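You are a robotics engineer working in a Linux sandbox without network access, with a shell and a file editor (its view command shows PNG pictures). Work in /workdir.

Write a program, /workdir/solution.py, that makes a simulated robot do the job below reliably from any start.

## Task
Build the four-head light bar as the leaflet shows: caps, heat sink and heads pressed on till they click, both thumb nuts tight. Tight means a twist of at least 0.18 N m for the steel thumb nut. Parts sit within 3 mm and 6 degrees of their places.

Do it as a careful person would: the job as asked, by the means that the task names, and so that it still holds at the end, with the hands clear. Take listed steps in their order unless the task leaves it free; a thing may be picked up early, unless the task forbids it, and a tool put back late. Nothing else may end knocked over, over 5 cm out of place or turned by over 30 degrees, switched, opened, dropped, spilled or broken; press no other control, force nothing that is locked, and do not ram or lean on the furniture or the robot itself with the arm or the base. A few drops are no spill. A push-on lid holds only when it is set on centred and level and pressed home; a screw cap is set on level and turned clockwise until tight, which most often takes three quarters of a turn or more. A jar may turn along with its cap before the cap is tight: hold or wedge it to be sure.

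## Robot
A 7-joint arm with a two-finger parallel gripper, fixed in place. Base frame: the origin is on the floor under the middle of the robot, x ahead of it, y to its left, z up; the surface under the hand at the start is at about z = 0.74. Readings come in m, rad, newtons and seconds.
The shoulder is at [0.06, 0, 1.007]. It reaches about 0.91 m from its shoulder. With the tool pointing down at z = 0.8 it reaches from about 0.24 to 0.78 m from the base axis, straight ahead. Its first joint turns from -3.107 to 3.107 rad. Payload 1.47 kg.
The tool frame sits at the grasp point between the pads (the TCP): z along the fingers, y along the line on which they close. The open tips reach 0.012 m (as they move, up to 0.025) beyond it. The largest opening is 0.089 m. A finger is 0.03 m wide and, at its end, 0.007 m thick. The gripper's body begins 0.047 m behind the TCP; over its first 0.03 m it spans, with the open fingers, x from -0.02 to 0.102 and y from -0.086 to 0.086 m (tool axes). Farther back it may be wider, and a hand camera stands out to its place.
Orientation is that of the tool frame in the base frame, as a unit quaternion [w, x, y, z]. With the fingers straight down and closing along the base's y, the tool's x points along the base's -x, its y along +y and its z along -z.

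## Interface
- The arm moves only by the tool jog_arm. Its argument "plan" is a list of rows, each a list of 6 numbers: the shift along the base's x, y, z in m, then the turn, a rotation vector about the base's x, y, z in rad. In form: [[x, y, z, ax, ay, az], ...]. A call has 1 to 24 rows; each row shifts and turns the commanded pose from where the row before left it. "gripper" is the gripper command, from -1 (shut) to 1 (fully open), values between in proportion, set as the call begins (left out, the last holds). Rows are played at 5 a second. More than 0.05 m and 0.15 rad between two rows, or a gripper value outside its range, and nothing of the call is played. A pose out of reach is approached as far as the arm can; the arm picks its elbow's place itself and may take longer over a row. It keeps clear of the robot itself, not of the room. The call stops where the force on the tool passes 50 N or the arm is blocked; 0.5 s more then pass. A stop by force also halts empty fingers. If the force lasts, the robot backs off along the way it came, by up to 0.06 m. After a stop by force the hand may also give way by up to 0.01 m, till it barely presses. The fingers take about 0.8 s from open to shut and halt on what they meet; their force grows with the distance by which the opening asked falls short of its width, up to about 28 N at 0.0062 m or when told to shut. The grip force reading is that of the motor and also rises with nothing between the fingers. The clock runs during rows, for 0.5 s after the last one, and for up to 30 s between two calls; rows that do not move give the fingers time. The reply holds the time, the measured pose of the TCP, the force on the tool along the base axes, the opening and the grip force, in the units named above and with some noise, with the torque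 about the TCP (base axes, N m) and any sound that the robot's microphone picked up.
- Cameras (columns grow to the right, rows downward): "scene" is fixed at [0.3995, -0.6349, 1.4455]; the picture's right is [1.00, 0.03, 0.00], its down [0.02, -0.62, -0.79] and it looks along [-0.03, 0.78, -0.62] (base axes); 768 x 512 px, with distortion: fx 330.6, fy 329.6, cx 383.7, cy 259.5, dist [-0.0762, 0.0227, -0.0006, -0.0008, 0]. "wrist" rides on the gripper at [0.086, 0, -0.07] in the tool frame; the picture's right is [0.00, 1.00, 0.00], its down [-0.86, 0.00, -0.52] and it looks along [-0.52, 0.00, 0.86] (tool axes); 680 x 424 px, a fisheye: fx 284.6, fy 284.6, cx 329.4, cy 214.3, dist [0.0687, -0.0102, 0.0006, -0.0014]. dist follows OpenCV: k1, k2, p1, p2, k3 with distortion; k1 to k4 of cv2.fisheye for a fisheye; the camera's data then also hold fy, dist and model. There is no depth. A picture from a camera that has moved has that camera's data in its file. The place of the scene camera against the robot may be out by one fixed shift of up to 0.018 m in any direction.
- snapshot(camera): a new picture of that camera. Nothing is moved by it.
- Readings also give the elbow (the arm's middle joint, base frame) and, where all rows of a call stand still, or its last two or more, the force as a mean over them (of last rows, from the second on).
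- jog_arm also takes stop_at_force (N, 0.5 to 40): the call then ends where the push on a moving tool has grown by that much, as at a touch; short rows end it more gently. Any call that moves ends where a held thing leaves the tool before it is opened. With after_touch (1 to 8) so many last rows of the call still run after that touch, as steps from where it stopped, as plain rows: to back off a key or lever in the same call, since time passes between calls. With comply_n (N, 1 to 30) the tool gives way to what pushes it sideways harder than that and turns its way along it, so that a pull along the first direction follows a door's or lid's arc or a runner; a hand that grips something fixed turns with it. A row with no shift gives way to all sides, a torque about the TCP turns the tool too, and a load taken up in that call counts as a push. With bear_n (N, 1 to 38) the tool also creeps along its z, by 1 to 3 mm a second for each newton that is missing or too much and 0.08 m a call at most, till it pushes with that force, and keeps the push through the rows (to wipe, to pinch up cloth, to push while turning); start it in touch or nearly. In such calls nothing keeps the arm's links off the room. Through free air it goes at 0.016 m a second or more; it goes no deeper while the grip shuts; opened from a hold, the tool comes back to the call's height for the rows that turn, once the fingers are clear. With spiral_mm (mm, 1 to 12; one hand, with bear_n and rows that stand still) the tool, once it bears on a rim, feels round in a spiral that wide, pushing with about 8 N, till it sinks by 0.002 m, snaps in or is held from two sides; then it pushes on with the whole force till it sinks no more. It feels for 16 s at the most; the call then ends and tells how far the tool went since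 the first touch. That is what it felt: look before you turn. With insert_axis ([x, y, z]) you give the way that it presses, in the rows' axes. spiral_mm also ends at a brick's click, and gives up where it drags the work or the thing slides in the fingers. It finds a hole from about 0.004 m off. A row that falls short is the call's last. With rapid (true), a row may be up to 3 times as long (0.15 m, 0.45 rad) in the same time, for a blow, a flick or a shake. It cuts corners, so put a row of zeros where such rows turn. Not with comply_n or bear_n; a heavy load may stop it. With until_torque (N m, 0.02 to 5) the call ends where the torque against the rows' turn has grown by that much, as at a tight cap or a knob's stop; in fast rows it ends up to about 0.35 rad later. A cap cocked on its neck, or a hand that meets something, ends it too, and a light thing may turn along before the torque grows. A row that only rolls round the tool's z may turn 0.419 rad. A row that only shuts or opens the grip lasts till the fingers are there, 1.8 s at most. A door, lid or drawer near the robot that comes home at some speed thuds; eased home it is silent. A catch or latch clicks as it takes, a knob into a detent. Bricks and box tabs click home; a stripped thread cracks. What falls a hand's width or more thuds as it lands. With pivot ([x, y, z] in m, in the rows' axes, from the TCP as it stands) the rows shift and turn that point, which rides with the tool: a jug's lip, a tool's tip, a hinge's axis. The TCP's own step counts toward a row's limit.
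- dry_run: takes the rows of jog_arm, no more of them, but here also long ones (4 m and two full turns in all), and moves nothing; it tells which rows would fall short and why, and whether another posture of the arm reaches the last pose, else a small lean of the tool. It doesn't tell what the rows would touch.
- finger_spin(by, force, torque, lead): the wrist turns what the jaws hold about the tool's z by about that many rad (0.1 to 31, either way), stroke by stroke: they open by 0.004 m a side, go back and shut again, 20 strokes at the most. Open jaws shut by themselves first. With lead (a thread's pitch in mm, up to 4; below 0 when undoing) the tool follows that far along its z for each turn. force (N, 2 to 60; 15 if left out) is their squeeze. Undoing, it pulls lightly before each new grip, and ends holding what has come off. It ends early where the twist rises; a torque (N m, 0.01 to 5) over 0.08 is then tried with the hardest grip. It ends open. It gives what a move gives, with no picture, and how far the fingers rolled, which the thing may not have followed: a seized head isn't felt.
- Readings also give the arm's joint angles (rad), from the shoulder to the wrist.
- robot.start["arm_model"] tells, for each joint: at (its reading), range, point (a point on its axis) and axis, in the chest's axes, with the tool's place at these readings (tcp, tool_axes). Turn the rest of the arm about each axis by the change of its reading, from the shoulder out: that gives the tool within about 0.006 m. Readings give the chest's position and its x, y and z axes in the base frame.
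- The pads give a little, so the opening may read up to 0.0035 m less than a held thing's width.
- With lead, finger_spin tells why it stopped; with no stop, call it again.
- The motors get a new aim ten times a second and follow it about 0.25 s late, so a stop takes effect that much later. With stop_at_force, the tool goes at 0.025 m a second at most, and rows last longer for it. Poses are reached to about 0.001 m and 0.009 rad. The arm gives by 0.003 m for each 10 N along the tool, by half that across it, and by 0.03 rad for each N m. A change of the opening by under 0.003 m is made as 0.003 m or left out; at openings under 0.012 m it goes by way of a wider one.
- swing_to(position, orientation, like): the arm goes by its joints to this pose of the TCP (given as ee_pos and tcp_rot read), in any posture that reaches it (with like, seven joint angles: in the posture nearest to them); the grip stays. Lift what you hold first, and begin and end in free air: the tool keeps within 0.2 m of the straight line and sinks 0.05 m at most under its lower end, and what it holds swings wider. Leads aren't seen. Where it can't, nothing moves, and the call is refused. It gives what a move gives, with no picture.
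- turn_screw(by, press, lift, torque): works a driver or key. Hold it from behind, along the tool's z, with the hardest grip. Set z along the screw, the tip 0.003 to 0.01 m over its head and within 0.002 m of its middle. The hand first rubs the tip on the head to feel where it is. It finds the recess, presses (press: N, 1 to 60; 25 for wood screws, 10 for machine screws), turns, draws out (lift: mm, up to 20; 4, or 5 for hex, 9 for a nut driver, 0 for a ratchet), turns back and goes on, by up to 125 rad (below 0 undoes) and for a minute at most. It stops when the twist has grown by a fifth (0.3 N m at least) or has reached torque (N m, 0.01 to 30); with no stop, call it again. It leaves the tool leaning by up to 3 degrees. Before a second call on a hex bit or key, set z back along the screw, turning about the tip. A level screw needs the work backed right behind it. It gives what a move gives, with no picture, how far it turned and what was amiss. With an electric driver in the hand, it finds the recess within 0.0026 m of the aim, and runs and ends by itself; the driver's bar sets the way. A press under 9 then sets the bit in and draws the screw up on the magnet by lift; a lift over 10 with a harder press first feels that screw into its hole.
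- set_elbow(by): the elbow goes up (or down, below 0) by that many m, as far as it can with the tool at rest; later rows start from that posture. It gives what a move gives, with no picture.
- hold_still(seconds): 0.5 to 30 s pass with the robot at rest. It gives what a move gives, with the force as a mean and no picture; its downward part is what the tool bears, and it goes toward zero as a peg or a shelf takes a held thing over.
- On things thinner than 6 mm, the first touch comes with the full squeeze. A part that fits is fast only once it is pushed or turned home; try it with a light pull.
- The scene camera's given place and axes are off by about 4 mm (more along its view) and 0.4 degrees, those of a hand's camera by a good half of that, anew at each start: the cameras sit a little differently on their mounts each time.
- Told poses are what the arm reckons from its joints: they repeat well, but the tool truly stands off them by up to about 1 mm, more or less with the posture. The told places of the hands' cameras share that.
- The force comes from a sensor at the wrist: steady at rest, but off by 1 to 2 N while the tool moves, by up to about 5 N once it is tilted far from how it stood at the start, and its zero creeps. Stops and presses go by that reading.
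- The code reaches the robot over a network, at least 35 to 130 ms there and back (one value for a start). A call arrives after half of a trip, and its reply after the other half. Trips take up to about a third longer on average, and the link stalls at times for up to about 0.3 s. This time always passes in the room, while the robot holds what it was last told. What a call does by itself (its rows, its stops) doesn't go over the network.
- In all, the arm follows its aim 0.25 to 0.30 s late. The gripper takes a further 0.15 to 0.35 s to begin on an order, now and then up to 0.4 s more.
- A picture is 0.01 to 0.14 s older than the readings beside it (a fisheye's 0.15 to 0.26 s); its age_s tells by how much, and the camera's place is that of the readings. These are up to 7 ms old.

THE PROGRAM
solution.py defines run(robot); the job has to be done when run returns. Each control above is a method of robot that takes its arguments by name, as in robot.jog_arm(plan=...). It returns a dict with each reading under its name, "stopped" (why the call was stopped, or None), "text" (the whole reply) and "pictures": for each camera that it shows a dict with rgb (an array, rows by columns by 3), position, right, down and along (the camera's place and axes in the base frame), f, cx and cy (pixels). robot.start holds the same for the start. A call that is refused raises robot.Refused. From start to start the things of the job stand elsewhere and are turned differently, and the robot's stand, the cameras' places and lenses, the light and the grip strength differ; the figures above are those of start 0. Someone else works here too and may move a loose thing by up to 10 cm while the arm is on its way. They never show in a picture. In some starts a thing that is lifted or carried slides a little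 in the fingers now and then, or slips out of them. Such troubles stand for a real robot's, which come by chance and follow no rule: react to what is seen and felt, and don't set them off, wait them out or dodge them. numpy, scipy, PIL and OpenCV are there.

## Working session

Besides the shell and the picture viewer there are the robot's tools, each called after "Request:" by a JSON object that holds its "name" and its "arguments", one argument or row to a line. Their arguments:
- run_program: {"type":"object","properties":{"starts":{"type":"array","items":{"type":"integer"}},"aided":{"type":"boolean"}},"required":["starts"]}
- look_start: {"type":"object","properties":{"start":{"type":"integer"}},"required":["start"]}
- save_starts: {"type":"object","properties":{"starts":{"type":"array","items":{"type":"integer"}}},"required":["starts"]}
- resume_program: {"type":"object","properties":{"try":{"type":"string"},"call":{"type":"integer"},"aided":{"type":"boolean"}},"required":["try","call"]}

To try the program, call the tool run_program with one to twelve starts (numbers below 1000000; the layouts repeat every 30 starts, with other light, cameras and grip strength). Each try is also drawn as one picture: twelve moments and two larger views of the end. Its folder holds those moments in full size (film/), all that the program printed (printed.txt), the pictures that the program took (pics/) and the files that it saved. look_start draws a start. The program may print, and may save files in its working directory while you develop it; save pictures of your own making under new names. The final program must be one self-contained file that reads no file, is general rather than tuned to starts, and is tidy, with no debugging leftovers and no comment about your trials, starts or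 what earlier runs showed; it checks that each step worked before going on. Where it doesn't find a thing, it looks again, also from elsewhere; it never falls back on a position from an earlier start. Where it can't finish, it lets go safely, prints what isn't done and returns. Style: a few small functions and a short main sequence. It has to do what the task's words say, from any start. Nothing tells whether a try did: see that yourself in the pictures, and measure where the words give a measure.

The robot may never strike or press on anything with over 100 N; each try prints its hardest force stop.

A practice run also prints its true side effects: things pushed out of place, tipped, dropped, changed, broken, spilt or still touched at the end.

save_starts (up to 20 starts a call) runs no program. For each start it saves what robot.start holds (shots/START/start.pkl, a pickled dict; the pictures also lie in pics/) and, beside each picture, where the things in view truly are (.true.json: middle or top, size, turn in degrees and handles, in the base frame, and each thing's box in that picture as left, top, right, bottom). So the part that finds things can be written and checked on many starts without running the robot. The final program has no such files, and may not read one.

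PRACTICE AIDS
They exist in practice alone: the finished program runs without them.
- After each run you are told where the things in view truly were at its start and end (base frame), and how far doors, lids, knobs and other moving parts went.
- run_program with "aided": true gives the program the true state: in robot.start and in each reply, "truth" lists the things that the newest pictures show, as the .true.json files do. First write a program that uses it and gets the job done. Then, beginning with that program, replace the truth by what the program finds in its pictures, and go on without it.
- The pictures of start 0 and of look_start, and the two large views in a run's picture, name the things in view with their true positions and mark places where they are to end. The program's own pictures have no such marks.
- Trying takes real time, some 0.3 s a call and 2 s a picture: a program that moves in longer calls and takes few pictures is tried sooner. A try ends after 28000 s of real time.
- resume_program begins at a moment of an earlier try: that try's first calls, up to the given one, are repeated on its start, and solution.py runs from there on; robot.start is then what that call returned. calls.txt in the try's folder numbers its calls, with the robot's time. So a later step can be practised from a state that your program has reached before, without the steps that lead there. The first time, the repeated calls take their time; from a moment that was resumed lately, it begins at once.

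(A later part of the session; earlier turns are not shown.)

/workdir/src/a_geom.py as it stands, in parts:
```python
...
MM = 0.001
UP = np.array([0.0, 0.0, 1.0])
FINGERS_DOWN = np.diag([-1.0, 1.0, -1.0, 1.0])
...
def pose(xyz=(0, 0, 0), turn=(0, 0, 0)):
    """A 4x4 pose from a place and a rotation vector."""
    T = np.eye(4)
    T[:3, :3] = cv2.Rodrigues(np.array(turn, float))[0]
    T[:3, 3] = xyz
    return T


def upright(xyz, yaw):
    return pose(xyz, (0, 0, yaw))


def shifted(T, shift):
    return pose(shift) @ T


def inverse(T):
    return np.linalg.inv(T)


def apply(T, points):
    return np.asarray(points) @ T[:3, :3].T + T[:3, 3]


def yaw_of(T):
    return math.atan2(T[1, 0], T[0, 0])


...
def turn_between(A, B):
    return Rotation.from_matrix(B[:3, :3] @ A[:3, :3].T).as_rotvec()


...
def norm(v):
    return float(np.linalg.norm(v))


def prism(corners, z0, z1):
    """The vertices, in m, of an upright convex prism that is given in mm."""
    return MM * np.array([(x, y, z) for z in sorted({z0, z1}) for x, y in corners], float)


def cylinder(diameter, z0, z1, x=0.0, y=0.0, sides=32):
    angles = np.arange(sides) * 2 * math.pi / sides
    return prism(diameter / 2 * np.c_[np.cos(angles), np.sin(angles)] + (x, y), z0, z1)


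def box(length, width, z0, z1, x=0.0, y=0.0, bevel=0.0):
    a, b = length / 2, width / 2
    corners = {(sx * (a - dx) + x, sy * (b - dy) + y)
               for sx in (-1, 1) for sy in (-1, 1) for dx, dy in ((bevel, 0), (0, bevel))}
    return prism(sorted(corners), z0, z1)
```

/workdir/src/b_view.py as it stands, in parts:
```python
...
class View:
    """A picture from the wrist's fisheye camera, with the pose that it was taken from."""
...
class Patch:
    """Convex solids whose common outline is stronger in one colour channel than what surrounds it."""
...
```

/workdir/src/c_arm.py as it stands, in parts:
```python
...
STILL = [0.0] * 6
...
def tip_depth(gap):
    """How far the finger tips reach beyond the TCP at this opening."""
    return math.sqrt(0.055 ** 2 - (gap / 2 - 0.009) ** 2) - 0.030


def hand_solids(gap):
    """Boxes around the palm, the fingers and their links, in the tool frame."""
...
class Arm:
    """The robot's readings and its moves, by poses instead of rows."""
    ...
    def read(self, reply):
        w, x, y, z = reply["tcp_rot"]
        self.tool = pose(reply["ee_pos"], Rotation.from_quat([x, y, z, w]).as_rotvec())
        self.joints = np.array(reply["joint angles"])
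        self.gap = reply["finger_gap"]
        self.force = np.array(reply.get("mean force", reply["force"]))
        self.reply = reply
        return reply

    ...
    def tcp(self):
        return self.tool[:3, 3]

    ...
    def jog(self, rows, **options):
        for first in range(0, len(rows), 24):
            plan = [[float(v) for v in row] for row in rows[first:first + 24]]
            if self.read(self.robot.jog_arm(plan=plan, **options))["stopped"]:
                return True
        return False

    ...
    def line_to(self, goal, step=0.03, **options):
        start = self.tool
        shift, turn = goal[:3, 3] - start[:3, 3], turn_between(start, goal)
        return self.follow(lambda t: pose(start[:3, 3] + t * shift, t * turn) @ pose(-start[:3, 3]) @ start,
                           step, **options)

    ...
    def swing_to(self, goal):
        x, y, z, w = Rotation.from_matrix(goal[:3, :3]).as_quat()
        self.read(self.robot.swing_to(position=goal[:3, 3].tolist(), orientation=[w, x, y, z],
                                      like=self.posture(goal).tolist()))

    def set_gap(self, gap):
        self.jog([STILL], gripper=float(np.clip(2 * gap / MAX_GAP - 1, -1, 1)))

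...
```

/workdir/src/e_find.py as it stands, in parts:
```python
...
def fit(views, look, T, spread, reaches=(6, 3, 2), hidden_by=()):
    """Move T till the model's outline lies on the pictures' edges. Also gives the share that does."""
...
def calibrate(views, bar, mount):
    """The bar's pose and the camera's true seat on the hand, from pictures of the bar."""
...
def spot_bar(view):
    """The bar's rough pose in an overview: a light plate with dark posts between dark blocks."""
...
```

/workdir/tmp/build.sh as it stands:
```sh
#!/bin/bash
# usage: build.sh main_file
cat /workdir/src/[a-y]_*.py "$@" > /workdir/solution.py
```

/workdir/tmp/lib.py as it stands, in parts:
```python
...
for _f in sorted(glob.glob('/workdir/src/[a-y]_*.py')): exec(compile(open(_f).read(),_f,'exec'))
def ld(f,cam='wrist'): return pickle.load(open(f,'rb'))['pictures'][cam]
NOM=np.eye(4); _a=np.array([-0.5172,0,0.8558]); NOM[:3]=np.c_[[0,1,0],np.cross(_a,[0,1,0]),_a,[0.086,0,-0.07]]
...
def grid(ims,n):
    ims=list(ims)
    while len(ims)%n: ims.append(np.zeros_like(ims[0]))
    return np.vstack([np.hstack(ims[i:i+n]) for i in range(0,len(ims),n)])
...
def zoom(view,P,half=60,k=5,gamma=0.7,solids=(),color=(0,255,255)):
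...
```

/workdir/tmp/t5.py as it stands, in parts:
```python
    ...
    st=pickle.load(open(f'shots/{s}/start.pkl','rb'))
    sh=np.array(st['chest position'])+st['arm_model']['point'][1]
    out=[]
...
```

View /workdir/runs/009_start16/pics/000_wrist.png

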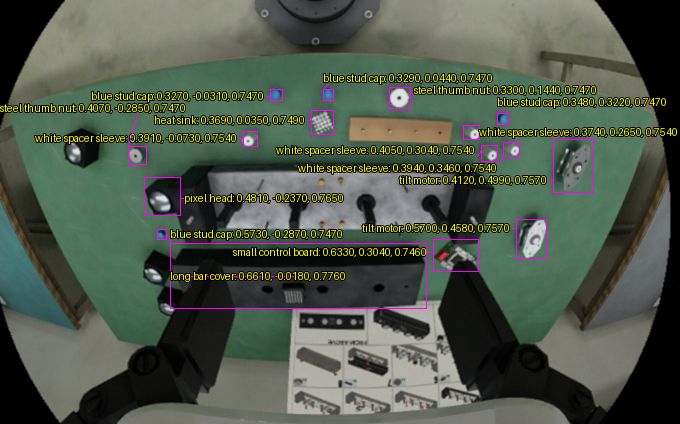

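```bash
cd /workdir; cat > src/d_models.py <<'E'
# ---------------------------------------------------------------- the kit (sizes in mm)
# The bar's frame: origin on the bench under its middle, x along it, y toward its back.

BENCH_Z = 0.74
PLATE_TOP, BLOCK_TOP, POST_TOP, STUD_TOP, SCREW_TOP = 40.0, 85.0, 104.5, 79.0, 102.0
POSTS = (-155.3, -51.8, 51.8, 155.3)
MOTORS = (-103.55, 103.55)
STUDS = [(x, y) for x in MOTORS for y in (-37.0, 37.0)]
SCREWS = (-208.0, 208.0)

DARK_SOLIDS = ([box(13.2, 13.2, PLATE_TOP, POST_TOP, x, bevel=1) for x in POSTS]
               + [cylinder(29.2, PLATE_TOP, 45.8, x) for x in POSTS]
               + [box(44.3, 100.6, PLATE_TOP, BLOCK_TOP, x, bevel=1.5) for x in (-212.5, 212.5)])
BAR_SOLIDS = (DARK_SOLIDS + [box(470, 102, 0, PLATE_TOP)]
              + [cylinder(3.5, PLATE_TOP, STUD_TOP, x, y, 6) for x, y in STUDS]
              + [cylinder(6, BLOCK_TOP, SCREW_TOP, x, 0, 8) for x in SCREWS])
BAR_LOOK = [Patch("dark", DARK_SOLIDS)]


@dataclass(eq=False)
class Kind:
    """A kind of part, in its own frame: origin under its middle, z up."""
    name: str
    solids: list
    look: list
    period: float       # the turn after which it looks the same; 0 if it is round


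FLANGE = [(sx * x, sy * y) for x, y in ((46, 8), (26, 22)) for sx in (-1, 1) for sy in (-1, 1)]
CONNECTORS = [box(8, 56, 1.6, 12.3, x) for x in (-21, 21)]
RED_BLOCK = box(18, 8, 1.6, 11.4, -8, 36)
CAPACITORS = box(22, 9, 1.6, 12, 9.5, -35)

SLEEVE = Kind("sleeve", [cylinder(15, 0, 27.5)],
              [Patch("bright", [cylinder(14.9, 0, 27.4)]), Patch("dark", [cylinder(4, 27.4, 27.4)])], 0)
MOTOR = Kind("motor", [box(42, 42, 0, 27.5), prism(FLANGE, 27.5, 30), cylinder(13, 30, 34.6)],
             [Patch("bright", [prism(FLANGE, 30, 30)]),
              Patch("dark", [cylinder(4.2, 30, 30, x) for x in (-37, 37)]
                    + [cylinder(5.3, 30.1, 30.1, x, y) for x in (-18, 18) for y in (-15, 15)])], math.pi)
CAP = Kind("cap", [cylinder(14, 0, 13.5)], [Patch("blue", [cylinder(13.7, 0, 11.9)])], 0)
BOARD = Kind("board", [box(50, 88, 0, 1.6), box(30, 30, 1.6, 8), RED_BLOCK, CAPACITORS, *CONNECTORS],
             [Patch("red", [RED_BLOCK]),
              Patch("bright", CONNECTORS, [RED_BLOCK, CAPACITORS]),
              Patch("dark", [box(24.5, 24.5, 8, 8)], CONNECTORS),
              Patch("dark", [box(50, 87.6, 0, 1.6)], [RED_BLOCK, CAPACITORS, *CONNECTORS])], 2 * math.pi)
SINK = Kind("heat sink", [box(24, 24, 0, 17.5)],
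            [Patch("bright", [box(1.9, 1.9, 17.3, 17.3, 5.5 * i, 5.5 * j)
                              for i in range(-2, 3) for j in range(-2, 3)])], math.pi / 2)
COVER = Kind("cover", [box(470, 111, 0, 52.5), box(38, 38, 52.5, 71.5)],
             [Patch("grey", [box(469.5, 110.8, 52.5, 52.5)]),
              Patch("dark", [cylinder(22.5, 52.5, 52.5, x) for x in POSTS], [box(38, 38, 52.5, 71.5)]),
              Patch("bright", [box(2.1, 29.6, 71, 71, 5.2 * i - 13) for i in range(6)])], math.pi)
NUT = Kind("thumb nut", [cylinder(26.5, 0, 14.7)],
           [Patch("bright", [cylinder(26.2, 14.7, 14.7)]), Patch("dark", [cylinder(6.1, 14.7, 14.7)])], 0)
HEAD = Kind("head", [box(50, 50, 0, 44), cylinder(46, 44, 50)],
            [Patch("dark", [box(49.6, 49.6, 0, 43.5, bevel=1), cylinder(46, 43.5, 47.5)]),
             Patch("bright", [cylinder(39.4, 46.4, 46.4)])], math.pi / 2)


E
cat > tmp/m_phys.py <<'E'
import pickle, time
class Lab:
    def __init__(s,robot):
        s.robot=robot; s.arm=Arm(robot); s.rec=[]; s.t0=time.time()
    def say(s,*a): print(f"[{s.arm.reply['time_s']:.0f}/{time.time()-s.t0:.0f}]",*a,flush=True)
    def shot(s,tag,held=()):
        arm=s.arm; arm.jog([STILL])
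        r=s.robot.snapshot(camera='wrist'); p=r['pictures']['wrist']; s.truth=r.get('truth')
        s.rec.append(dict(tag=tag,pic=p,tool=arm.tool,gap=arm.gap,joints=arm.joints,truth=r.get('truth'),mount=arm.mount))
        pickle.dump(s.rec,open('rec.pkl','wb'))
        return View(p,arm.mount,[apply(arm.tool,x) for x in [*hand_solids(arm.gap),*held]])
    def aim(s,target,yaw,pitch,dist):
        T=tool((0,0,0),yaw,pitch); C=T@s.arm.camera
        return shifted(T,np.array(target)-dist*C[:3,2]-C[:3,3])
    def go(s,T,safe=0.93):
        arm=s.arm
        if arm.tcp[2]<safe-0.003: arm.line_to(shifted(arm.tool,UP*(safe-arm.tcp[2])),0.04)
        arm.swing_to(shifted(T,UP*max(0,safe-T[2,3])))
        if T[2,3]<safe-0.003: arm.line_to(T,0.03)
    def calib(s):
        arm=s.arm
        bar,share=spot_bar(View(s.robot.start['pictures']['wrist'],np.eye(4),[apply(arm.tool,x) for x in hand_solids(arm.gap)]))
        y=yaw_of(bar)+math.pi/2; vs=[]
        for x,yaw,pitch in [(0,-1.57,0),(-0.1,0,0),(0.1,0,0.5),(0,1.57,0)]:
            s.go(s.aim(apply(bar,(x,0,0.06)),y+yaw,pitch,0.22),0.91); vs.append(s.shot('bar'))
        s.bar,arm.mount=calibrate(vs,bar,np.eye(4))
        s.say('bar',s.bar.tolist(),'mount',arm.mount.tolist())
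    def rel(s):
        T=inverse(s.bar)@s.arm.tool
        return (T[:3,3]*1e3).round(1)
    def report(s,tag):
        r=s.arm.reply
        s.say(tag,'rel',s.rel(),'F',np.round(s.arm.force,1),'gap',r['finger_gap'],'stopped',r['stopped'],{k:v for k,v in r.items() if k not in KNOWN})
    def pick(s,kind,xy,yaw,close_yaw,width,tip,shift=0,extra=0.016):
        arm=s.arm
        P=upright((*xy,s.bar[2,3]),yaw)
        G=tool((0,0,tip*MM+tip_depth(width*MM)),close_yaw,0)@pose((shift*MM,0,0))
        s.go(shifted(P@G,UP*0.075)); arm.set_gap(width*MM+extra)
        v=s.shot('hover')
        P2,share=fit([v],kind.look,P,[.003,.003,0,0,0,0.03 if kind.period else 0],(6,4,2,2))
        s.say(kind.name,'fit',((P2-P)[:3,3]*1e3).round(2),round(yaw_of(P2)-yaw_of(P),3),round(share,2))
        arm.line_to(shifted(P2@G,UP*0.04),0.02)
        arm.line_to(P2@G,0.01,stop_at_force=6); s.report('down')
        arm.set_gap(0); s.report('closed')
        held=inverse(arm.tool)@P2
        arm.line_to(shifted(arm.tool,UP*0.1),0.03); 
        return held
    def inhand(s,kind,held,v):
        arm=s.arm; T=arm.tool@held
        T2,share=fit([v],kind.look,T,[.002,.002,0.0003,0,0,0.03 if kind.period else 0],(5,3,2,2))
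        T3,share3=fit([v],kind.look,T2,[.002,.002,0.002,0.03,0.03,0.03 if kind.period else 0],(2,2))
        s.say('in hand',(arm.tool[:3,:3].T@(T2-T)[:3,3]*1e3).round(2),round(yaw_of(T2)-yaw_of(T),4),round(share,2),'free',(arm.tool[:3,:3].T@(T3-T)[:3,3]*1e3).round(2),turn_between(T,T3).round(3),round(share3,2))
        return inverse(arm.tool)@T2
    def over(s,kind,held,xyz,yaw,top,err=(0,0),hide=()):
        """bring the part's foot 3 mm over top"""
        arm=s.arm
        def goal(z): return s.bar@upright(np.array([xyz[0]+err[0],xyz[1]+err[1],z])*MM,yaw)@inverse(held)
        s.go(goal(top+14),s.bar[2,3]+0.125+norm(held[:3,3]))
        v=s.shot('over'); held=s.inhand(kind,held,v)
        b2,share=fit([v],BAR_LOOK,s.bar,[.001,.001,0,0,0,0.002],(3,2),[apply(arm.tool@held,x) for x in kind.solids]+list(hide))
        s.say('bar refit',((inverse(s.bar)@b2)[:3,3]*1e3).round(2),round(share,2))
        for _ in range(3):
            arm.line_to(goal(top+3),0.01)
            miss=(inverse(s.bar)@arm.tool@held)[:3,3]*1e3-(xyz[0]+err[0],xyz[1]+err[1],top+3)
            s.say('miss',miss.round(2),turn_between(arm.tool,goal(top+3)).round(4))
            if norm(miss[:2])<0.4: break
        return held
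    def foot(s,held): return ((inverse(s.bar)@s.arm.tool@held)[:3,3]*1e3).round(1)
    def down(s,held,mm,force,**kw):
        s.arm.jog([[0,0,-mm*MM/6,0,0,0]]*6,stop_at_force=force,**kw); s.report(f'down {mm} {force}'); s.say('   foot',s.foot(held))
    def release(s,width,extra=0.008):
        arm=s.arm; arm.set_gap(width*MM+extra); s.report('open'); arm.line_to(shifted(arm.tool,UP*0.06),0.02); s.shot('after')
        s.say([(t['name'],(apply(inverse(s.bar),t['centre'])*1e3).round(1).tolist(),t['tilt']) for t in s.truth if t['centre'][2]>0.78])
KNOWN={'stopped','text','time_s','ee_pos','tcp_rot','force','moment','finger_gap','grasp_force','joint angles','elbow','chest position','chest axes','pictures','truth','mean force'}
def tool(xyz,yaw,pitch):
    return upright(xyz,yaw+math.pi)@FINGERS_DOWN@pose(turn=(0,pitch,0))
E
cat > tmp/m1.py <<'E'
def run(robot):
    L=Lab(robot); arm=L.arm; L.calib()
    # probe the finger's shape against the middle posts
    for gap in (0.052,0.060,0.070):
        arm.set_gap(gap)
        L.go(L.bar@tool((0,0,0.108+tip_depth(gap)),math.pi/2,0),0.89)
        arm.jog([[0,0,-0.007,0,0,0]]*8,stop_at_force=4); L.report('probe'); L.say('tips at',L.rel()[2]-tip_depth(arm.gap)*1e3)
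        arm.line_to(L.bar@tool((0,0,0.11+tip_depth(gap)),math.pi/2,0))
    for xy,cy,stud,err in zip([(0.391,-0.073),(0.374,0.265),(0.405,0.304),(0.394,0.346)],[0,1.2,1.5,1.5],STUDS,[(0,0),(1.0,0),(0,1.6),(2.5,0)]):
        held=L.pick(SLEEVE,xy,0,cy,15,13)
        held=L.over(SLEEVE,held,stud,math.pi/2-cy,STUD_TOP,err)
        L.down(held,46,6)
        if L.foot(held)[2]>45:
            print(arm.reply['text'])
            arm.jog([STILL]*3,bear_n=6,spiral_mm=4); L.report('spiral'); print(arm.reply['text']); L.say(L.foot(held))
            L.down(held,46,6)
        L.release(15)
E
bash tmp/build.sh tmp/m_phys.py tmp/m1.py
```

```text
(no output)
```

Request:
{"name": "run_program", "arguments": {
  "starts": [16],
  "aided": true
}}

```text
start 16: the program crashed; ended at 0 s after 0 calls; force stops 0; side effects: none; picture: runs/010_start16/film.png
truly, at the start (base frame, m): white spacer sleeve middle [0.374, 0.265, 0.754], turned 144.0 degrees; white spacer sleeve middle [0.405, 0.304, 0.754], turned 84.0 degrees; white spacer sleeve middle [0.394, 0.346, 0.754], turned 142.0 degrees; white spacer sleeve middle [0.391, -0.073, 0.754], turned -10.0 degrees; tilt motor middle [0.57, 0.458, 0.757], turned -172.0 degrees; tilt motor middle [0.412, 0.499, 0.757], turned 170.0 degrees; small control board middle [0.633, 0.304, 0.746], turned 147.0 degrees; long bar cover middle [0.661, -0.018, 0.776], turned -88.0 degrees; blue stud cap middle [0.348, 0.322, 0.747], turned -142.0 degrees; blue stud cap middle [0.329, 0.044, 0.747], turned 97.0 degrees; blue stud cap middle [0.573, -0.287, 0.747], turned 13.0 degrees; blue stud cap middle [0.327, -0.031, 0.747], turned -11.0 degrees; heat sink middle [0.369, 0.035, 0.749], turned 24.0 degrees;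 steel thumb nut middle [0.33, 0.144, 0.747], turned 162.0 degrees; steel thumb nut middle [0.407, -0.285, 0.747], turned -161.0 degrees; pixel head middle [0.481, -0.237, 0.765], turned -175.0 degrees
truly, at the end (base frame, m): white spacer sleeve middle [0.374, 0.265, 0.754], turned 144.0 degrees; white spacer sleeve middle [0.405, 0.304, 0.754], turned 84.0 degrees; white spacer sleeve middle [0.394, 0.346, 0.754], turned 142.0 degrees; white spacer sleeve middle [0.391, -0.073, 0.754], turned -10.0 degrees; tilt motor middle [0.57, 0.458, 0.757], turned -172.0 degrees; tilt motor middle [0.412, 0.499, 0.757], turned 170.0 degrees; small control board middle [0.633, 0.304, 0.746], turned 147.0 degrees; long bar cover middle [0.661, -0.018, 0.776], turned -88.0 degrees; blue stud cap middle [0.348, 0.322, 0.747], turned -142.0 degrees; blue stud cap middle [0.329, 0.044, 0.747], turned 97.0 degrees; blue stud cap middle [0.573, -0.287, 0.747], turned 13.0 degrees; blue stud cap middle [0.327, -0.031, 0.747], turned -11.0 degrees; heat sink middle [0.369, 0.035, 0.749], turned 24.0 degrees; steel thumb nut middle [0.33, 0.144, 0.747], turned 162.0 degrees; steel thumb nut middle [0.407, -0.285, 0.747], turned -161.0 degrees; pixel head middle [0.481, -0.237, 0.765], turned -175.0 degrees
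Traceback (most recent call last):
  File "solution.py", line 593, in run
    L=Lab(robot); arm=L.arm; L.calib()
                             ~~~~~~~^^
  File "solution.py", line 537, in calib
    bar,share=spot_bar(View(s.robot.start['pictures']['wrist'],np.eye(4),[apply(arm.tool,x) for x in hand_solids(arm.gap)]))
              ~~~~~~~~^^^^^^^^^^^^^^^^^^^^^^^^^^^^^^^^^^^^^^^^^^^^^^^^^^^^^^^^^^^^^^^^^^^^^^^^^^^^^^^^^^^^^^^^^^^^^^^^^^^^^^
  File "solution.py", line 508, in spot_bar
    [box(380, 100, 0, 0)], FOOT_SOLIDS + BLOCK_SOLIDS, [box(500, 130, 0, 0)]))
                           ^^^^^^^^^^^
NameError: name 'FOOT_SOLIDS' is not defined. Did you mean: 'WRIST_SOLIDS'?
```

```bash
cd /workdir; sed -i 's/FOOT_SOLIDS + BLOCK_SOLIDS, \[box(500/DARK_SOLIDS, [box(500/' src/e_find.py; bash tmp/build.sh tmp/m_phys.py tmp/m1.py; python3 -m pyflakes solution.py 2>&1 | head
```

```text
python3.13: No module named pyflakes
```

Request:
{"name": "run_program", "arguments": {
  "starts": [16],
  "aided": true
}}

```text
start 16: the program ran to its end; ended at 175 s after 126 calls; force stops 0; side effects: none; picture: runs/011_start16/film.png
truly, at the start (base frame, m): white spacer sleeve middle [0.374, 0.265, 0.754], turned 144.0 degrees; white spacer sleeve middle [0.405, 0.304, 0.754], turned 84.0 degrees; white spacer sleeve middle [0.394, 0.346, 0.754], turned 142.0 degrees; white spacer sleeve middle [0.391, -0.073, 0.754], turned -10.0 degrees; tilt motor middle [0.57, 0.458, 0.757], turned -172.0 degrees; tilt motor middle [0.412, 0.499, 0.757], turned 170.0 degrees; small control board middle [0.633, 0.304, 0.746], turned 147.0 degrees; long bar cover middle [0.661, -0.018, 0.776], turned -88.0 degrees; blue stud cap middle [0.348, 0.322, 0.747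], turned -142.0 degrees; blue stud cap middle [0.329, 0.044, 0.747], turned 97.0 degrees; blue stud cap middle [0.573, -0.287, 0.747], turned 13.0 degrees; blue stud cap middle [0.327, -0.031, 0.747], turned -11.0 degrees; heat sink middle [0.369, 0.035, 0.749], turned 24.0 degrees; steel thumb nut middle [0.33, 0.144, 0.747], turned 162.0 degrees; steel thumb nut middle [0.407, -0.285, 0.747], turned -161.0 degrees; pixel head middle [0.481, -0.237, 0.765], turned -175.0 degrees
truly, at the end (base frame, m): white spacer sleeve middle [0.522, 0.154, 0.794], turned 68.0 degrees; white spacer sleeve middle [0.448, -0.053, 0.794], turned -3.0 degrees; white spacer sleeve middle [0.522, -0.054, 0.794], turned 64.0 degrees; white spacer sleeve middle [0.448, 0.153, 0.794], turned -11.0 degrees; tilt motor middle [0.412, 0.499, 0.757], turned 170.0 degrees; small control board middle [0.633, 0.304, 0.746], turned 147.0 degrees; long bar cover middle [0.661, -0.018, 0.776], turned -88.0 degrees; blue stud cap middle [0.348, 0.322, 0.747], turned -142.0 degrees; blue stud cap middle [0.329, 0.044, 0.747], turned 97.0 degrees; blue stud cap middle [0.573, -0.287, 0.747], turned 13.0 degrees; blue stud cap middle [0.327, -0.031, 0.747], turned -11.0 degrees; heat sink middle [0.369, 0.035, 0.749], turned 24.0 degrees; steel thumb nut middle [0.33, 0.144, 0.747], turned 162.0 degrees; steel thumb nut middle [0.407, -0.285, 0.747], turned -161.0 degrees; pixel head middle [0.481, -0.237, 0.765], turned -175.0 degrees; pixel head middle [0.379, -0.4, 0.765], turned -27.0 degrees
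0.0562, 0.8563]
tcp_rot: [-0.002, 1.0, 0.003, 0.003]
force: [-0.8, 0.2, 0.0]
moment: [-0.03, -0.11, 0.0]
finger_gap: 0.0145
grasp_force: 27.9
joint angles: [0.087, 0.143, -0.213, 2.217, 0.049, 0.782, -0.164]
elbow: [0.153, -0.0031, 1.2899]
joints allow a turn about the tool's z of: [3.316, -2.967]
chest position: [0.0001, 0.0001, 1.007]
chest axes: [[1.0, 0.0, 0.0], [0.0, 1.0, 0.0], [0.0, 0.0, 1.0]]
stopped in row 2: the force on the tool changed by as much as was asked; the commanded pose now lies on the row's line, as far along as the tool got
[171/278] spiral rel [103.9  36.7  77.1] F [-0.9  0.1  3. ] gap 0.0139 stopped stopped in row 3: it sank and bears again, or is held from two sides; the commanded pose is now the measured one {"joints allow a turn about the tool's z of": [3.84, -2.967], 'the tool went since the first touch': [-0.0028, 0.0021, -0.0392], 'stopped in row 3': 'it sank and bears again, or is held from two sides; the commanded pose is now the measured one'}
time_s: 170.6
ee_pos: [0.521, -0.0538, 0.8169]
tcp_rot: [0.002, 1.0, 0.002, 0.013]
force: [0.0, 0.7, 0.5]
mean force: [-0.87, 0.13, 2.98]
moment: [-0.06, -0.03, 0.0]
finger_gap: 0.0139
grasp_force: 27.8
joint angles: [0.084, 0.204, -0.199, 2.278, 0.066, 0.637, -0.168]
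elbow: [0.1699, -0.001, 1.283]
joints allow a turn about the tool's z of: [3.84, -2.967]
the tool went since the first touch: [-0.0028, 0.0021, -0.0392]
chest position: [0.0001, 0.0001, 1.007]
chest axes: [[1.0, 0.0, 0.0], [0.0, 1.0, 0.0], [0.0, 0.0, 1.0]]
stopped in row 3: it sank and bears again, or is held from two sides; the commanded pose is now the measured one
[171/278] [104.5  36.5  39.4]
[172/280] down 46 6 rel [103.9  36.8  77.1] F [-0.4  0.5  0.9] gap 0.0139 stopped stopped in row 2: the force on the tool changed by as much as was asked; the commanded pose now lies on the row's line, as far along as the tool got {"joints allow a turn about the tool's z of": [3.84, -2.967], 'stopped in row 2': "the force on the tool changed by as much as was asked; the commanded pose now lies on the row's line, as far along as the tool got"}
[172/280]    foot [104.5  36.6  39.4]
[173/282] open rel [103.9  36.8  77. ] F [-0.2  0.5  0.3] gap 0.0231 stopped None {"joints allow a turn about the tool's z of": [3.84, -2.967]}
[175/286] [('white spacer sleeve', [-103.9, 37.7, 54.2], 0), ('white spacer sleeve', [103.1, -36.3, 54.2], 0), ('white spacer sleeve', [104.1, 37.7, 54.2], 0), ('white spacer sleeve', [-102.9, -36.3, 54.2], 0)]
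```

```bash
cd /workdir; cat > tmp/show.sh <<'E'
#!/bin/bash
grep '^\[' /workdir/runs/$1*/printed.txt | sed -E 's/\{"joints allow[^]]*\],? ?//; s/; the commanded pose now[^"{]*//g; s/.stopped in row [0-9]+.: .*//; s/stopped stopped in row/STOP/; s/the force on the tool changed by as much as was asked/touch/; s/stopped None//' | cut -c1-${2:-220}
E
chmod +x tmp/show.sh; tmp/show.sh 011 400
```

```text
[16/23] bar [[0.00016015246509930355, 0.999999987175594, -2.3649179775023597e-11, 0.4843174089588758], [-0.9999999871755939, 0.00016015246509930368, 2.437464255465599e-10, 0.05005619560727834], [2.437502098951088e-10, 2.3610142880598574e-11, 1.0, 0.739758099731783], [0.0, 0.0, 0.0, 1.0]] mount [[0.9999972382899387, 0.0023384998745418595, 0.0002341598433823489, -0.003208281928450848], [-0.002337182
[24/32] probe rel [ 0.1  0.9 81.6] F [-0.2 -0.3  0. ] gap 0.052 STOP 8: touch"the force on the tool changed by as much as was asked"}
[24/32] tips at 59.29321267751192
[32/39] probe rel [-0.  -0.2 84.1] F [-0.1  1.2  0.5] gap 0.06 STOP 8: touch"the force on the tool changed by as much as was asked"}
[32/39] tips at 63.26693989144465
[38/46] probe rel [ -0.4   0.2 116.8] F [-0.7  0.5  1.5] gap 0.07 STOP 3: touch"the force on the tool changed by as much as was asked"}
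[38/46] tips at 98.33351673578946
[45/55] sleeve fit [-1.35  0.19 -0.  ] -0.0 0.87
[49/59] down rel [122.8 -94.6  38. ] F [ 0.2  0.  -0.2] gap 0.0308  }
[50/61] closed rel [122.8 -94.6  38.1] F [ 0.  -0.1 -0.1] gap 0.0148  }
[57/74] in hand [-0.18  0.3  -0.33] -0.0 0.56 free [ 0.65  0.23 -1.68] [0.    0.019 0.   ] 0.59
[57/74] bar refit [0.3 0.  0. ] 0.91
[58/76] miss [-0.5   0.19  0.23] [ 0.     -0.002   0.0002]
[59/77] miss [ 0.7  -0.53 -0.57] [-0.      0.      0.0022]
[60/78] miss [-0.6   0.37  0.43] [-0.     -0.      0.0002]
[61/80] down 46 6 rel [-103.6  -36.5  115.8] F [-0.7 -0.3  0.5] gap 0.0148 STOP 2: touch"the force on the tool changed by as much as was asked"}
[61/80]    foot [-103.3  -36.7   78. ]
[72/101] spiral rel [-103.   -37.3   78.1] F [-2.  -0.9  3. ] gap 0.0148 STOP 3: it sank and bears again, or is held from two sides; the commanded pose is now the measured one 'the tool went since the first touch': [-0.0005, -0.0007, -0.0001], 
[72/101] [-103.   -37.    40.3]
[73/104] down 46 6 rel [-103.   -37.4   78.1] F [-0.4  0.2 -0.1] gap 0.0148 STOP 2: touch"the force on the tool changed by as much as was asked"}
[73/104]    foot [-103.   -37.1   40.3]
[74/105] open rel [-103.   -37.4   78. ] F [-0.4  0.1 -0.3] gap 0.0228  }
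[76/109] [('white spacer sleeve', [-102.9, -36.3, 54.2], 0)]
[83/118] sleeve fit [-1.26 -1.08 -0.  ] -0.0 0.97
[87/121] down rel [-214.2 -112.7   41.8] F [-1.6 -0.2  0.4] gap 0.0308 STOP 6: touch"the force on the tool changed by as much as was asked"}
[88/123] closed rel [-214.3 -112.5   42.1] F [-0.7  0.2  0. ] gap 0.0139  }
[94/137] in hand [-0.45 -0.69 -0.27] -0.0 0.34 free [ 2.07 -0.85 -1.9 ] [ 0.002 -0.034 -0.   ] 0.43
[94/137] bar refit [ 0.34 -0.13  0.  ] 0.88
[95/138] miss [-0.9   0.13 -1.03] [-0.0006 -0.0024  0.0043]
[96/140] miss [0.41 0.31 1.07] [-0.0006 -0.0004 -0.0037]
[97/141] miss [ 0.31 -0.79 -0.13] [-0.0006 -0.0004 -0.0037]
[99/147] down 46 6 rel [-103.2   36.7   82. ] F [-0.5  0.4  0.4] gap 0.0139 STOP 6: touch"the force on the tool changed by as much as was asked"}
[99/147]    foot [-102.9   36.2   40.2]
[100/150] open rel [-103.1   36.7   82. ] F [-0.3  0.2 -0.1] gap 0.0231  }
[103/155] [('white spacer sleeve', [-103.9, 37.7, 54.2], 0), ('white spacer sleeve', [-102.9, -36.3, 54.2], 0)]
[109/165] sleeve fit [-0.5 -0.3 -0. ] 0.0 1.0
[113/168] down rel [-253.8  -79.7   40.3] F [-2.8 -1.5  4.5] gap 0.0313  }
[114/171] closed rel [-253.8  -79.5   40.2] F [-2.9 -1.5  4.4] gap 0.0148  }
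[122/181] in hand [-0.93  0.43 -0.24] 0.0 0.7 free [-0.56  0.33 -0.65] [ 0.003 -0.    -0.   ] 0.7
[122/181] bar refit [-0.11 -0.17  0.  ] 0.91
[123/183] miss [-0.59 -0.92  0.04] [-0.0004 -0.0031  0.004 ]
[124/185] miss [0.22 0.6  0.13] [-0.0004  0.0049 -0.004 ]
[124/186] miss [ 0.02 -0.2  -0.06] [-0.0004 -0.0051 -0.004 ]
[126/188] down 46 6 rel [104.1 -34.6 119.3] F [ 0.   0.8 -0.2] gap 0.0148 STOP 2: touch"the force on the tool changed by as much as was asked"}
[126/188]    foot [104.2 -35.8  79.3]
[135/207] spiral rel [103.4 -36.7  80. ] F [-2.1  1.   3.3] gap 0.0148 STOP 3: it sank and bears again, or is held from two sides; the commanded pose is now the measured one 'the tool went since the first touch': [-0.0019, 0.0002, -0.0276], 
[135/207] [103.3 -36.3  40. ]
[136/210] down 46 6 rel [103.4 -36.7  80. ] F [-1.2  0.2  1.4] gap 0.0148 STOP 2: touch"the force on the tool changed by as much as was asked"}
[136/210]    foot [103.3 -36.3  40. ]
[138/211] open rel [103.4 -36.7  80. ] F [-0.5  0.1 -0.1] gap 0.0228  }
[140/215] [('white spacer sleeve', [-103.9, 37.7, 54.2], 0), ('white spacer sleeve', [103.1, -36.3, 54.2], 0), ('white spacer sleeve', [-102.9, -36.3, 54.2], 0)]
[148/226] sleeve fit [-0.37 -1.09 -0.  ] 0.0 1.0
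[152/230] down rel [-295.3  -90.7   37.9] F [-0.4  0.2  0.2] gap 0.0308  }
[153/234] closed rel [-295.1  -90.8   37.8] F [-0.6  0.5  0. ] gap 0.0145  }
[159/249] in hand [-0.74  0.24 -0.15] 0.0 0.35 free [-0.51  0.24 -0.58] [-0.     0.008 -0.   ] 0.35
[159/249] bar refit [ 0.1  -0.14 -0.  ] 0.87
[160/251] miss [-0.24 -0.62  0.15] [-0.001  -0.0016  0.0028]
[161/253] miss [-0.33  0.06 -0.16] [-0.001   0.0005 -0.0072]
[162/255] down 46 6 rel [106.3  39.3 116.5] F [-0.8  0.2  0. ] gap 0.0145 STOP 2: touch"the force on the tool changed by as much as was asked"}
[162/255]    foot [106.6  38.4  78.8]
[171/278] spiral rel [103.9  36.7  77.1] F [-0.9  0.1  3. ] gap 0.0139 STOP 3: it sank and bears again, or is held from two sides; the commanded pose is now the measured one 'the tool went since the first touch': [-0.0028, 0.0021, -0.0392], 
[171/278] [104.5  36.5  39.4]
[172/280] down 46 6 rel [103.9  36.8  77.1] F [-0.4  0.5  0.9] gap 0.0139 STOP 2: touch"the force on the tool changed by as much as was asked"}
[172/280]    foot [104.5  36.6  39.4]
[173/282] open rel [103.9  36.8  77. ] F [-0.2  0.5  0.3] gap 0.0231  }
[175/286] [('white spacer sleeve', [-103.9, 37.7, 54.2], 0), ('white spacer sleeve', [103.1, -36.3, 54.2], 0), ('white spacer sleeve', [104.1, 37.7, 54.2], 0), ('white spacer sleeve', [-102.9, -36.3, 54.2], 0)]
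```

```bash
cd /workdir; cat >> tmp/lib.py <<'E'
def load_rec(path):
    rec=pickle.load(open(path,'rb'))
    return rec,[View(r['pic'],r['mount'],[apply(r['tool'],s) for s in hand_solids(r['gap'])]) for r in rec]
E
cat > tmp/t3.py <<'E'
exec(open('tmp/lib.py').read())
rec,V=load_rec('runs/011_start16/rec.pkl')
ims=[]
for r,v in zip(rec,V):
    if r['tag']=='over': ims.append(zoom(v,apply(r['tool'],(0,0,0.03)),85,2,0.6,[apply(r['tool'],s) for s in hand_solids(r['gap'])[2:4]]))
for r,v in zip(rec,V):
    if r['tag']=='hover': ims.append(zoom(v,apply(r['tool'],(0,0,0.07)),85,2,0.6))
for r,v in zip(rec,V):
    if r['tag']=='after': ims.append(zoom(v,apply(r['tool'],(0,0,0.07)),85,2,0.8))
cv2.imwrite('tmp/l0.png',grid(ims,4))
E
python3 tmp/t3.py
```

```text
(no output)
```

View /workdir/tmp/l0.png

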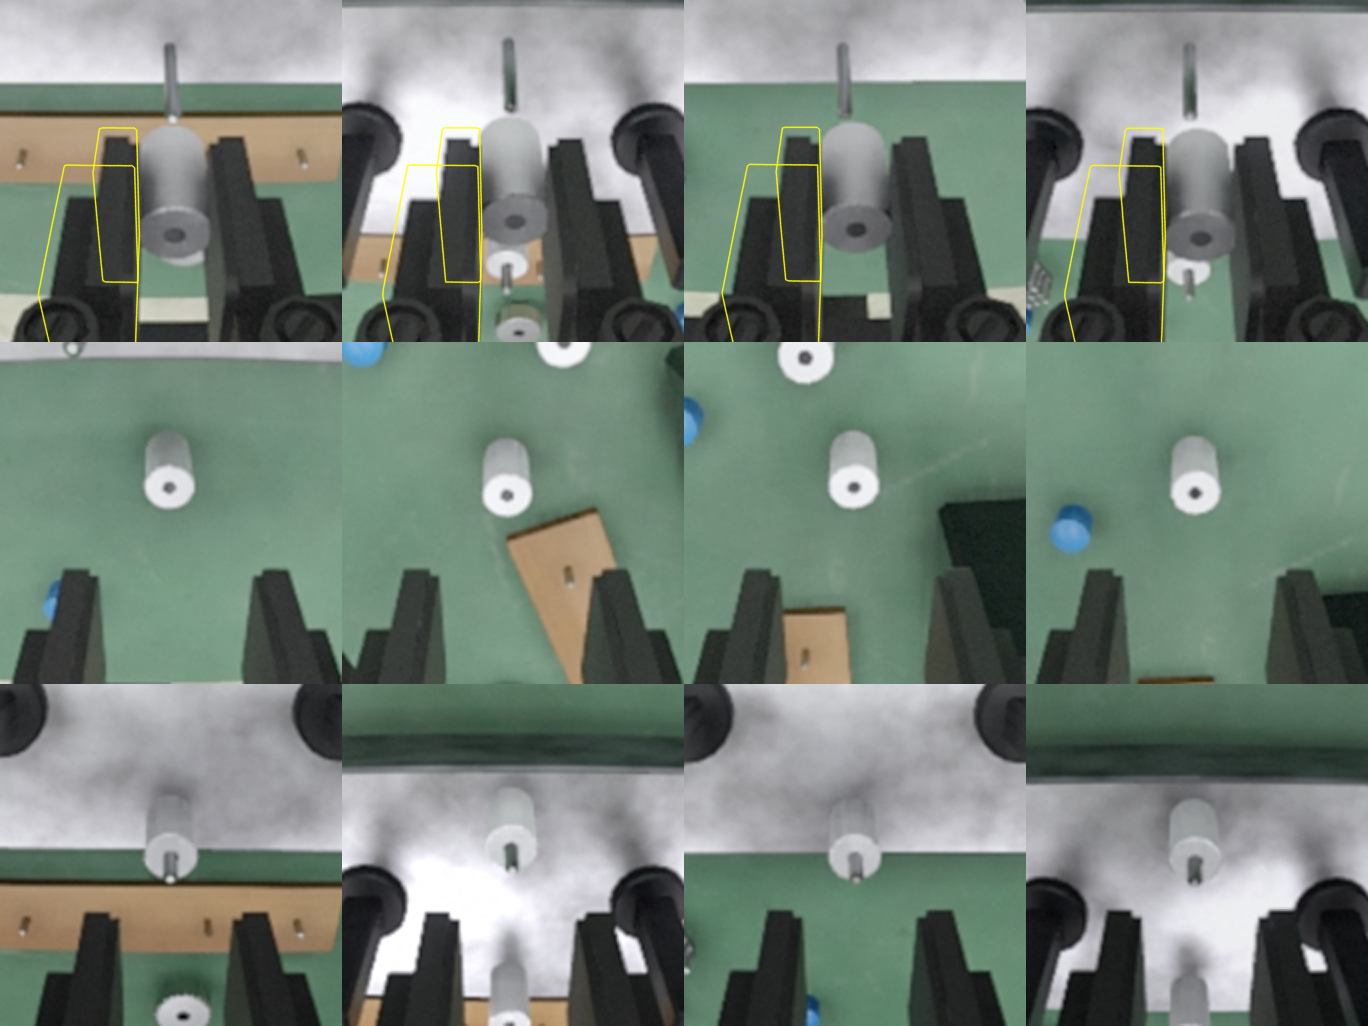

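```bash
cd /workdir; python3 - <<'E'
import re,ast,pickle,numpy as np
l=[x for x in open('runs/011_start16/printed.txt') if ' bar [[' in x][0]
b,m=l.split(' bar ')[1].split(' mount ')
s=pickle.load(open('shots/16/start.pkl','rb'))
pickle.dump(dict(bar=np.array(ast.literal_eval(b)),mount=np.array(ast.literal_eval(m)),start=s),open('tmp/state16.pkl','wb'))
print(np.array(ast.literal_eval(m)))
E
cat >> tmp/m_phys.py <<'E'
def resume(robot,f):
    st=pickle.load(open(f,'rb')); now=robot.start
    print(list(now))
    robot.start=st['start']; L=Lab(robot); L.bar=st['bar']; L.arm.mount=st['mount']; L.arm.jog([STILL]); return L
E
cat > tmp/m1.py <<'E'
def run(robot):
    L=resume(robot,'/workdir/tmp/state16.pkl'); arm=L.arm
    for gap in (0.076,0.072,0.068,0.064,0.056,0.048,0.040):
        arm.set_gap(gap)
        L.go(L.bar@tool((0,0,0.108+tip_depth(gap)),math.pi/2,0),0.87)
        arm.jog([[0,0,-0.007,0,0,0]]*8,stop_at_force=5); L.report('probe'); L.say('tips at',L.rel()[2]-tip_depth(arm.gap)*1e3)
        arm.line_to(L.bar@tool((0,0,0.11+tip_depth(gap)),math.pi/2,0))
    for xy,yaw,x in [((0.412,0.499),170,MOTORS[0]),((0.57,0.458),-172,MOTORS[1])]:
        held=L.pick(MOTOR,xy,math.radians(yaw),math.pi,44,23)
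        held=L.over(MOTOR,held,(x,0),-math.pi/2,STUD_TOP-27.5)
        L.down(held,20,6)
        if L.foot(held)[2]>43:
            arm.jog([STILL]*3,bear_n=6,spiral_mm=4); L.report('spiral'); L.say(L.foot(held))
        L.release(44,0.005)
    for xy,cy,stud in zip([(0.348,0.322),(0.329,0.044),(0.327,-0.031),(0.573,-0.287)],[0.8,-0.2,0,-1.57],STUDS):
        held=L.pick(CAP,xy,0,cy,14,4)
        held=L.over(CAP,held,stud,math.pi/2-cy,STUD_TOP)
        L.down(held,16,6)
        if L.foot(held)[2]>77:
            arm.jog([STILL]*3,bear_n=6,spiral_mm=4); L.report('spiral'); L.say(L.foot(held))
        L.down(held,16,15);L.down(held,16,25)
        L.release(14)
E
bash tmp/build.sh tmp/m_phys.py tmp/m1.py
```

```text
[[ 9.99997238e-01  2.33849987e-03  2.34159843e-04 -3.20828193e-03]
 [-2.33718241e-03  9.99982271e-01 -5.47687289e-03  1.80171962e-03]
 [-2.46963358e-04  5.47631049e-03  9.99984974e-01  3.11380708e-03]
 [ 0.00000000e+00  0.00000000e+00  0.00000000e+00  1.00000000e+00]]
```

Request:
{"name": "resume_program", "arguments": {
  "try": "011_start16",
  "call": 126,
  "aided": true
}}

```text
start 16: the program ran to its end; ended at 409 s after 171 calls; force stops 0; side effects: none; picture: runs/012_start16/film.png
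truly, at the start (base frame, m): white spacer sleeve middle [0.374, 0.265, 0.754], turned 144.0 degrees; white spacer sleeve middle [0.405, 0.304, 0.754], turned 84.0 degrees; white spacer sleeve middle [0.394, 0.346, 0.754], turned 142.0 degrees; white spacer sleeve middle [0.391, -0.073, 0.754], turned -10.0 degrees; tilt motor middle [0.57, 0.458, 0.757], turned -172.0 degrees; tilt motor middle [0.412, 0.499, 0.757], turned 170.0 degrees; small control board middle [0.633, 0.304, 0.746], turned 147.0 degrees; long bar cover middle [0.661, -0.018, 0.776], turned -88.0 degrees; blue stud cap middle [0.348, 0.322, 0.747], turned -142.0 degrees; blue stud cap middle [0.329, 0.044, 0.747], turned 97.0 degrees; blue stud cap middle [0.573, -0.287, 0.747], turned 13.0 degrees; blue stud cap middle [0.327, -0.031, 0.747], turned -11.0 degrees; heat sink middle [0.369, 0.035, 0.749], turned 24.0 degrees; steel thumb nut middle [0.33, 0.144, 0.747], turned 162.0 degrees; steel thumb nut middle [0.407, -0.285, 0.747], turned -161.0 degrees; pixel head middle [0.481, -0.237, 0.765], turned -175.0 degrees
truly, at the end (base frame, m): white spacer sleeve middle [0.522, 0.154, 0.794], turned 68.0 degrees; white spacer sleeve middle [0.448, -0.053, 0.794], turned -3.0 degrees; white spacer sleeve middle [0.522, -0.054, 0.794], turned 64.0 degrees; white spacer sleeve middle [0.448, 0.154, 0.794], turned -11.0 degrees; tilt motor middle [0.485, -0.053, 0.798], turned -180.0 degrees; tilt motor middle [0.485, 0.154, 0.798], turned -180.0 degrees; small control board middle [0.633, 0.304, 0.746], turned 147.0 degrees; long bar cover middle [0.661, -0.018, 0.776], turned -88.0 degrees; blue stud cap middle [0.448, 0.154, 0.817], turned 169.0 degrees; blue stud cap middle [0.522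, 0.154, 0.817], turned 112.0 degrees; blue stud cap middle [0.522, -0.053, 0.817], turned 110.0 degrees; blue stud cap middle [0.448, -0.053, 0.817], turned -16.0 degrees; heat sink middle [0.369, 0.035, 0.749], turned 24.0 degrees; steel thumb nut middle [0.33, 0.144, 0.747], turned 162.0 degrees; steel thumb nut middle [0.407, -0.285, 0.747], turned -161.0 degrees; pixel head middle [0.481, -0.237, 0.765], turned -175.0 degrees
0.7] gap 0.0139 stopped stopped in row 4: the force on the tool changed by as much as was asked; the commanded pose now lies on the row's line, as far along as the tool got {"joints allow a turn about the tool's z of": [3.142, -2.967], 'stopped in row 4': "the force on the tool changed by as much as was asked; the commanded pose now lies on the row's line, as far along as the tool got"}
[397/421]    foot [103.7  37.4  78.4]
[402/446] spiral rel [103.1  37.  100.5] F [-0.6 -0.1  4.2] gap 0.0139 stopped stopped in row 3: it sank and bears again, or is held from two sides; the commanded pose is now the measured one {"joints allow a turn about the tool's z of": [3.142, -2.967], 'the tool went since the first touch': [-0.0027, 0.0012, -0.0071], 'stopped in row 3': 'it sank and bears again, or is held from two sides; the commanded pose is now the measured one'}
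[402/446] [103.3  35.1  70.9]
[404/453] down 16 15 rel [103.4  37.3  99.3] F [-0.5  0.3 -0.1] gap 0.0139 stopped stopped in row 5: the force on the tool changed by as much as was asked; the commanded pose now lies on the row's line, as far along as the tool got {"joints allow a turn about the tool's z of": [3.142, -2.967], 'heard': 'snap', 'stopped in row 5': "the force on the tool changed by as much as was asked; the commanded pose now lies on the row's line, as far along as the tool got"}
[404/453]    foot [103.6  35.4  69.7]
[406/463] down 16 25 rel [103.2  39.   95.3] F [-0.5  0.1 -0.2] gap 0.0136 stopped stopped in row 6: the force on the tool changed by as much as was asked; the commanded pose now lies on the row's line, as far along as the tool got {"joints allow a turn about the tool's z of": [3.142, -2.967], 'stopped in row 6': "the force on the tool changed by as much as was asked; the commanded pose now lies on the row's line, as far along as the tool got"}
[406/463]    foot [103.4  37.2  65.7]
[407/469] open rel [102.5  37.7  95.6] F [-0.  -0.2 -0.4] gap 0.0224 stopped None {"joints allow a turn about the tool's z of": [3.142, -2.967]}
[409/475] [('white spacer sleeve', [-103.9, 37.7, 54.2], 0), ('white spacer sleeve', [103.1, -36.3, 54.2], 0), ('white spacer sleeve', [104.1, 37.7, 54.2], 0), ('white spacer sleeve', [-103.9, -36.3, 54.2], 0), ('tilt motor', [103.1, 0.7, 58.2], 0), ('tilt motor', [-103.9, 0.7, 58.2], 0), ('blue stud cap', [-103.9, -36.3, 77.2], 0), ('blue stud cap', [-103.9, 37.7, 77.2], 0), ('blue stud cap', [103.1, 37.7, 77.2], 0), ('blue stud cap', [103.1, -36.3, 77.2], 0)]
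```

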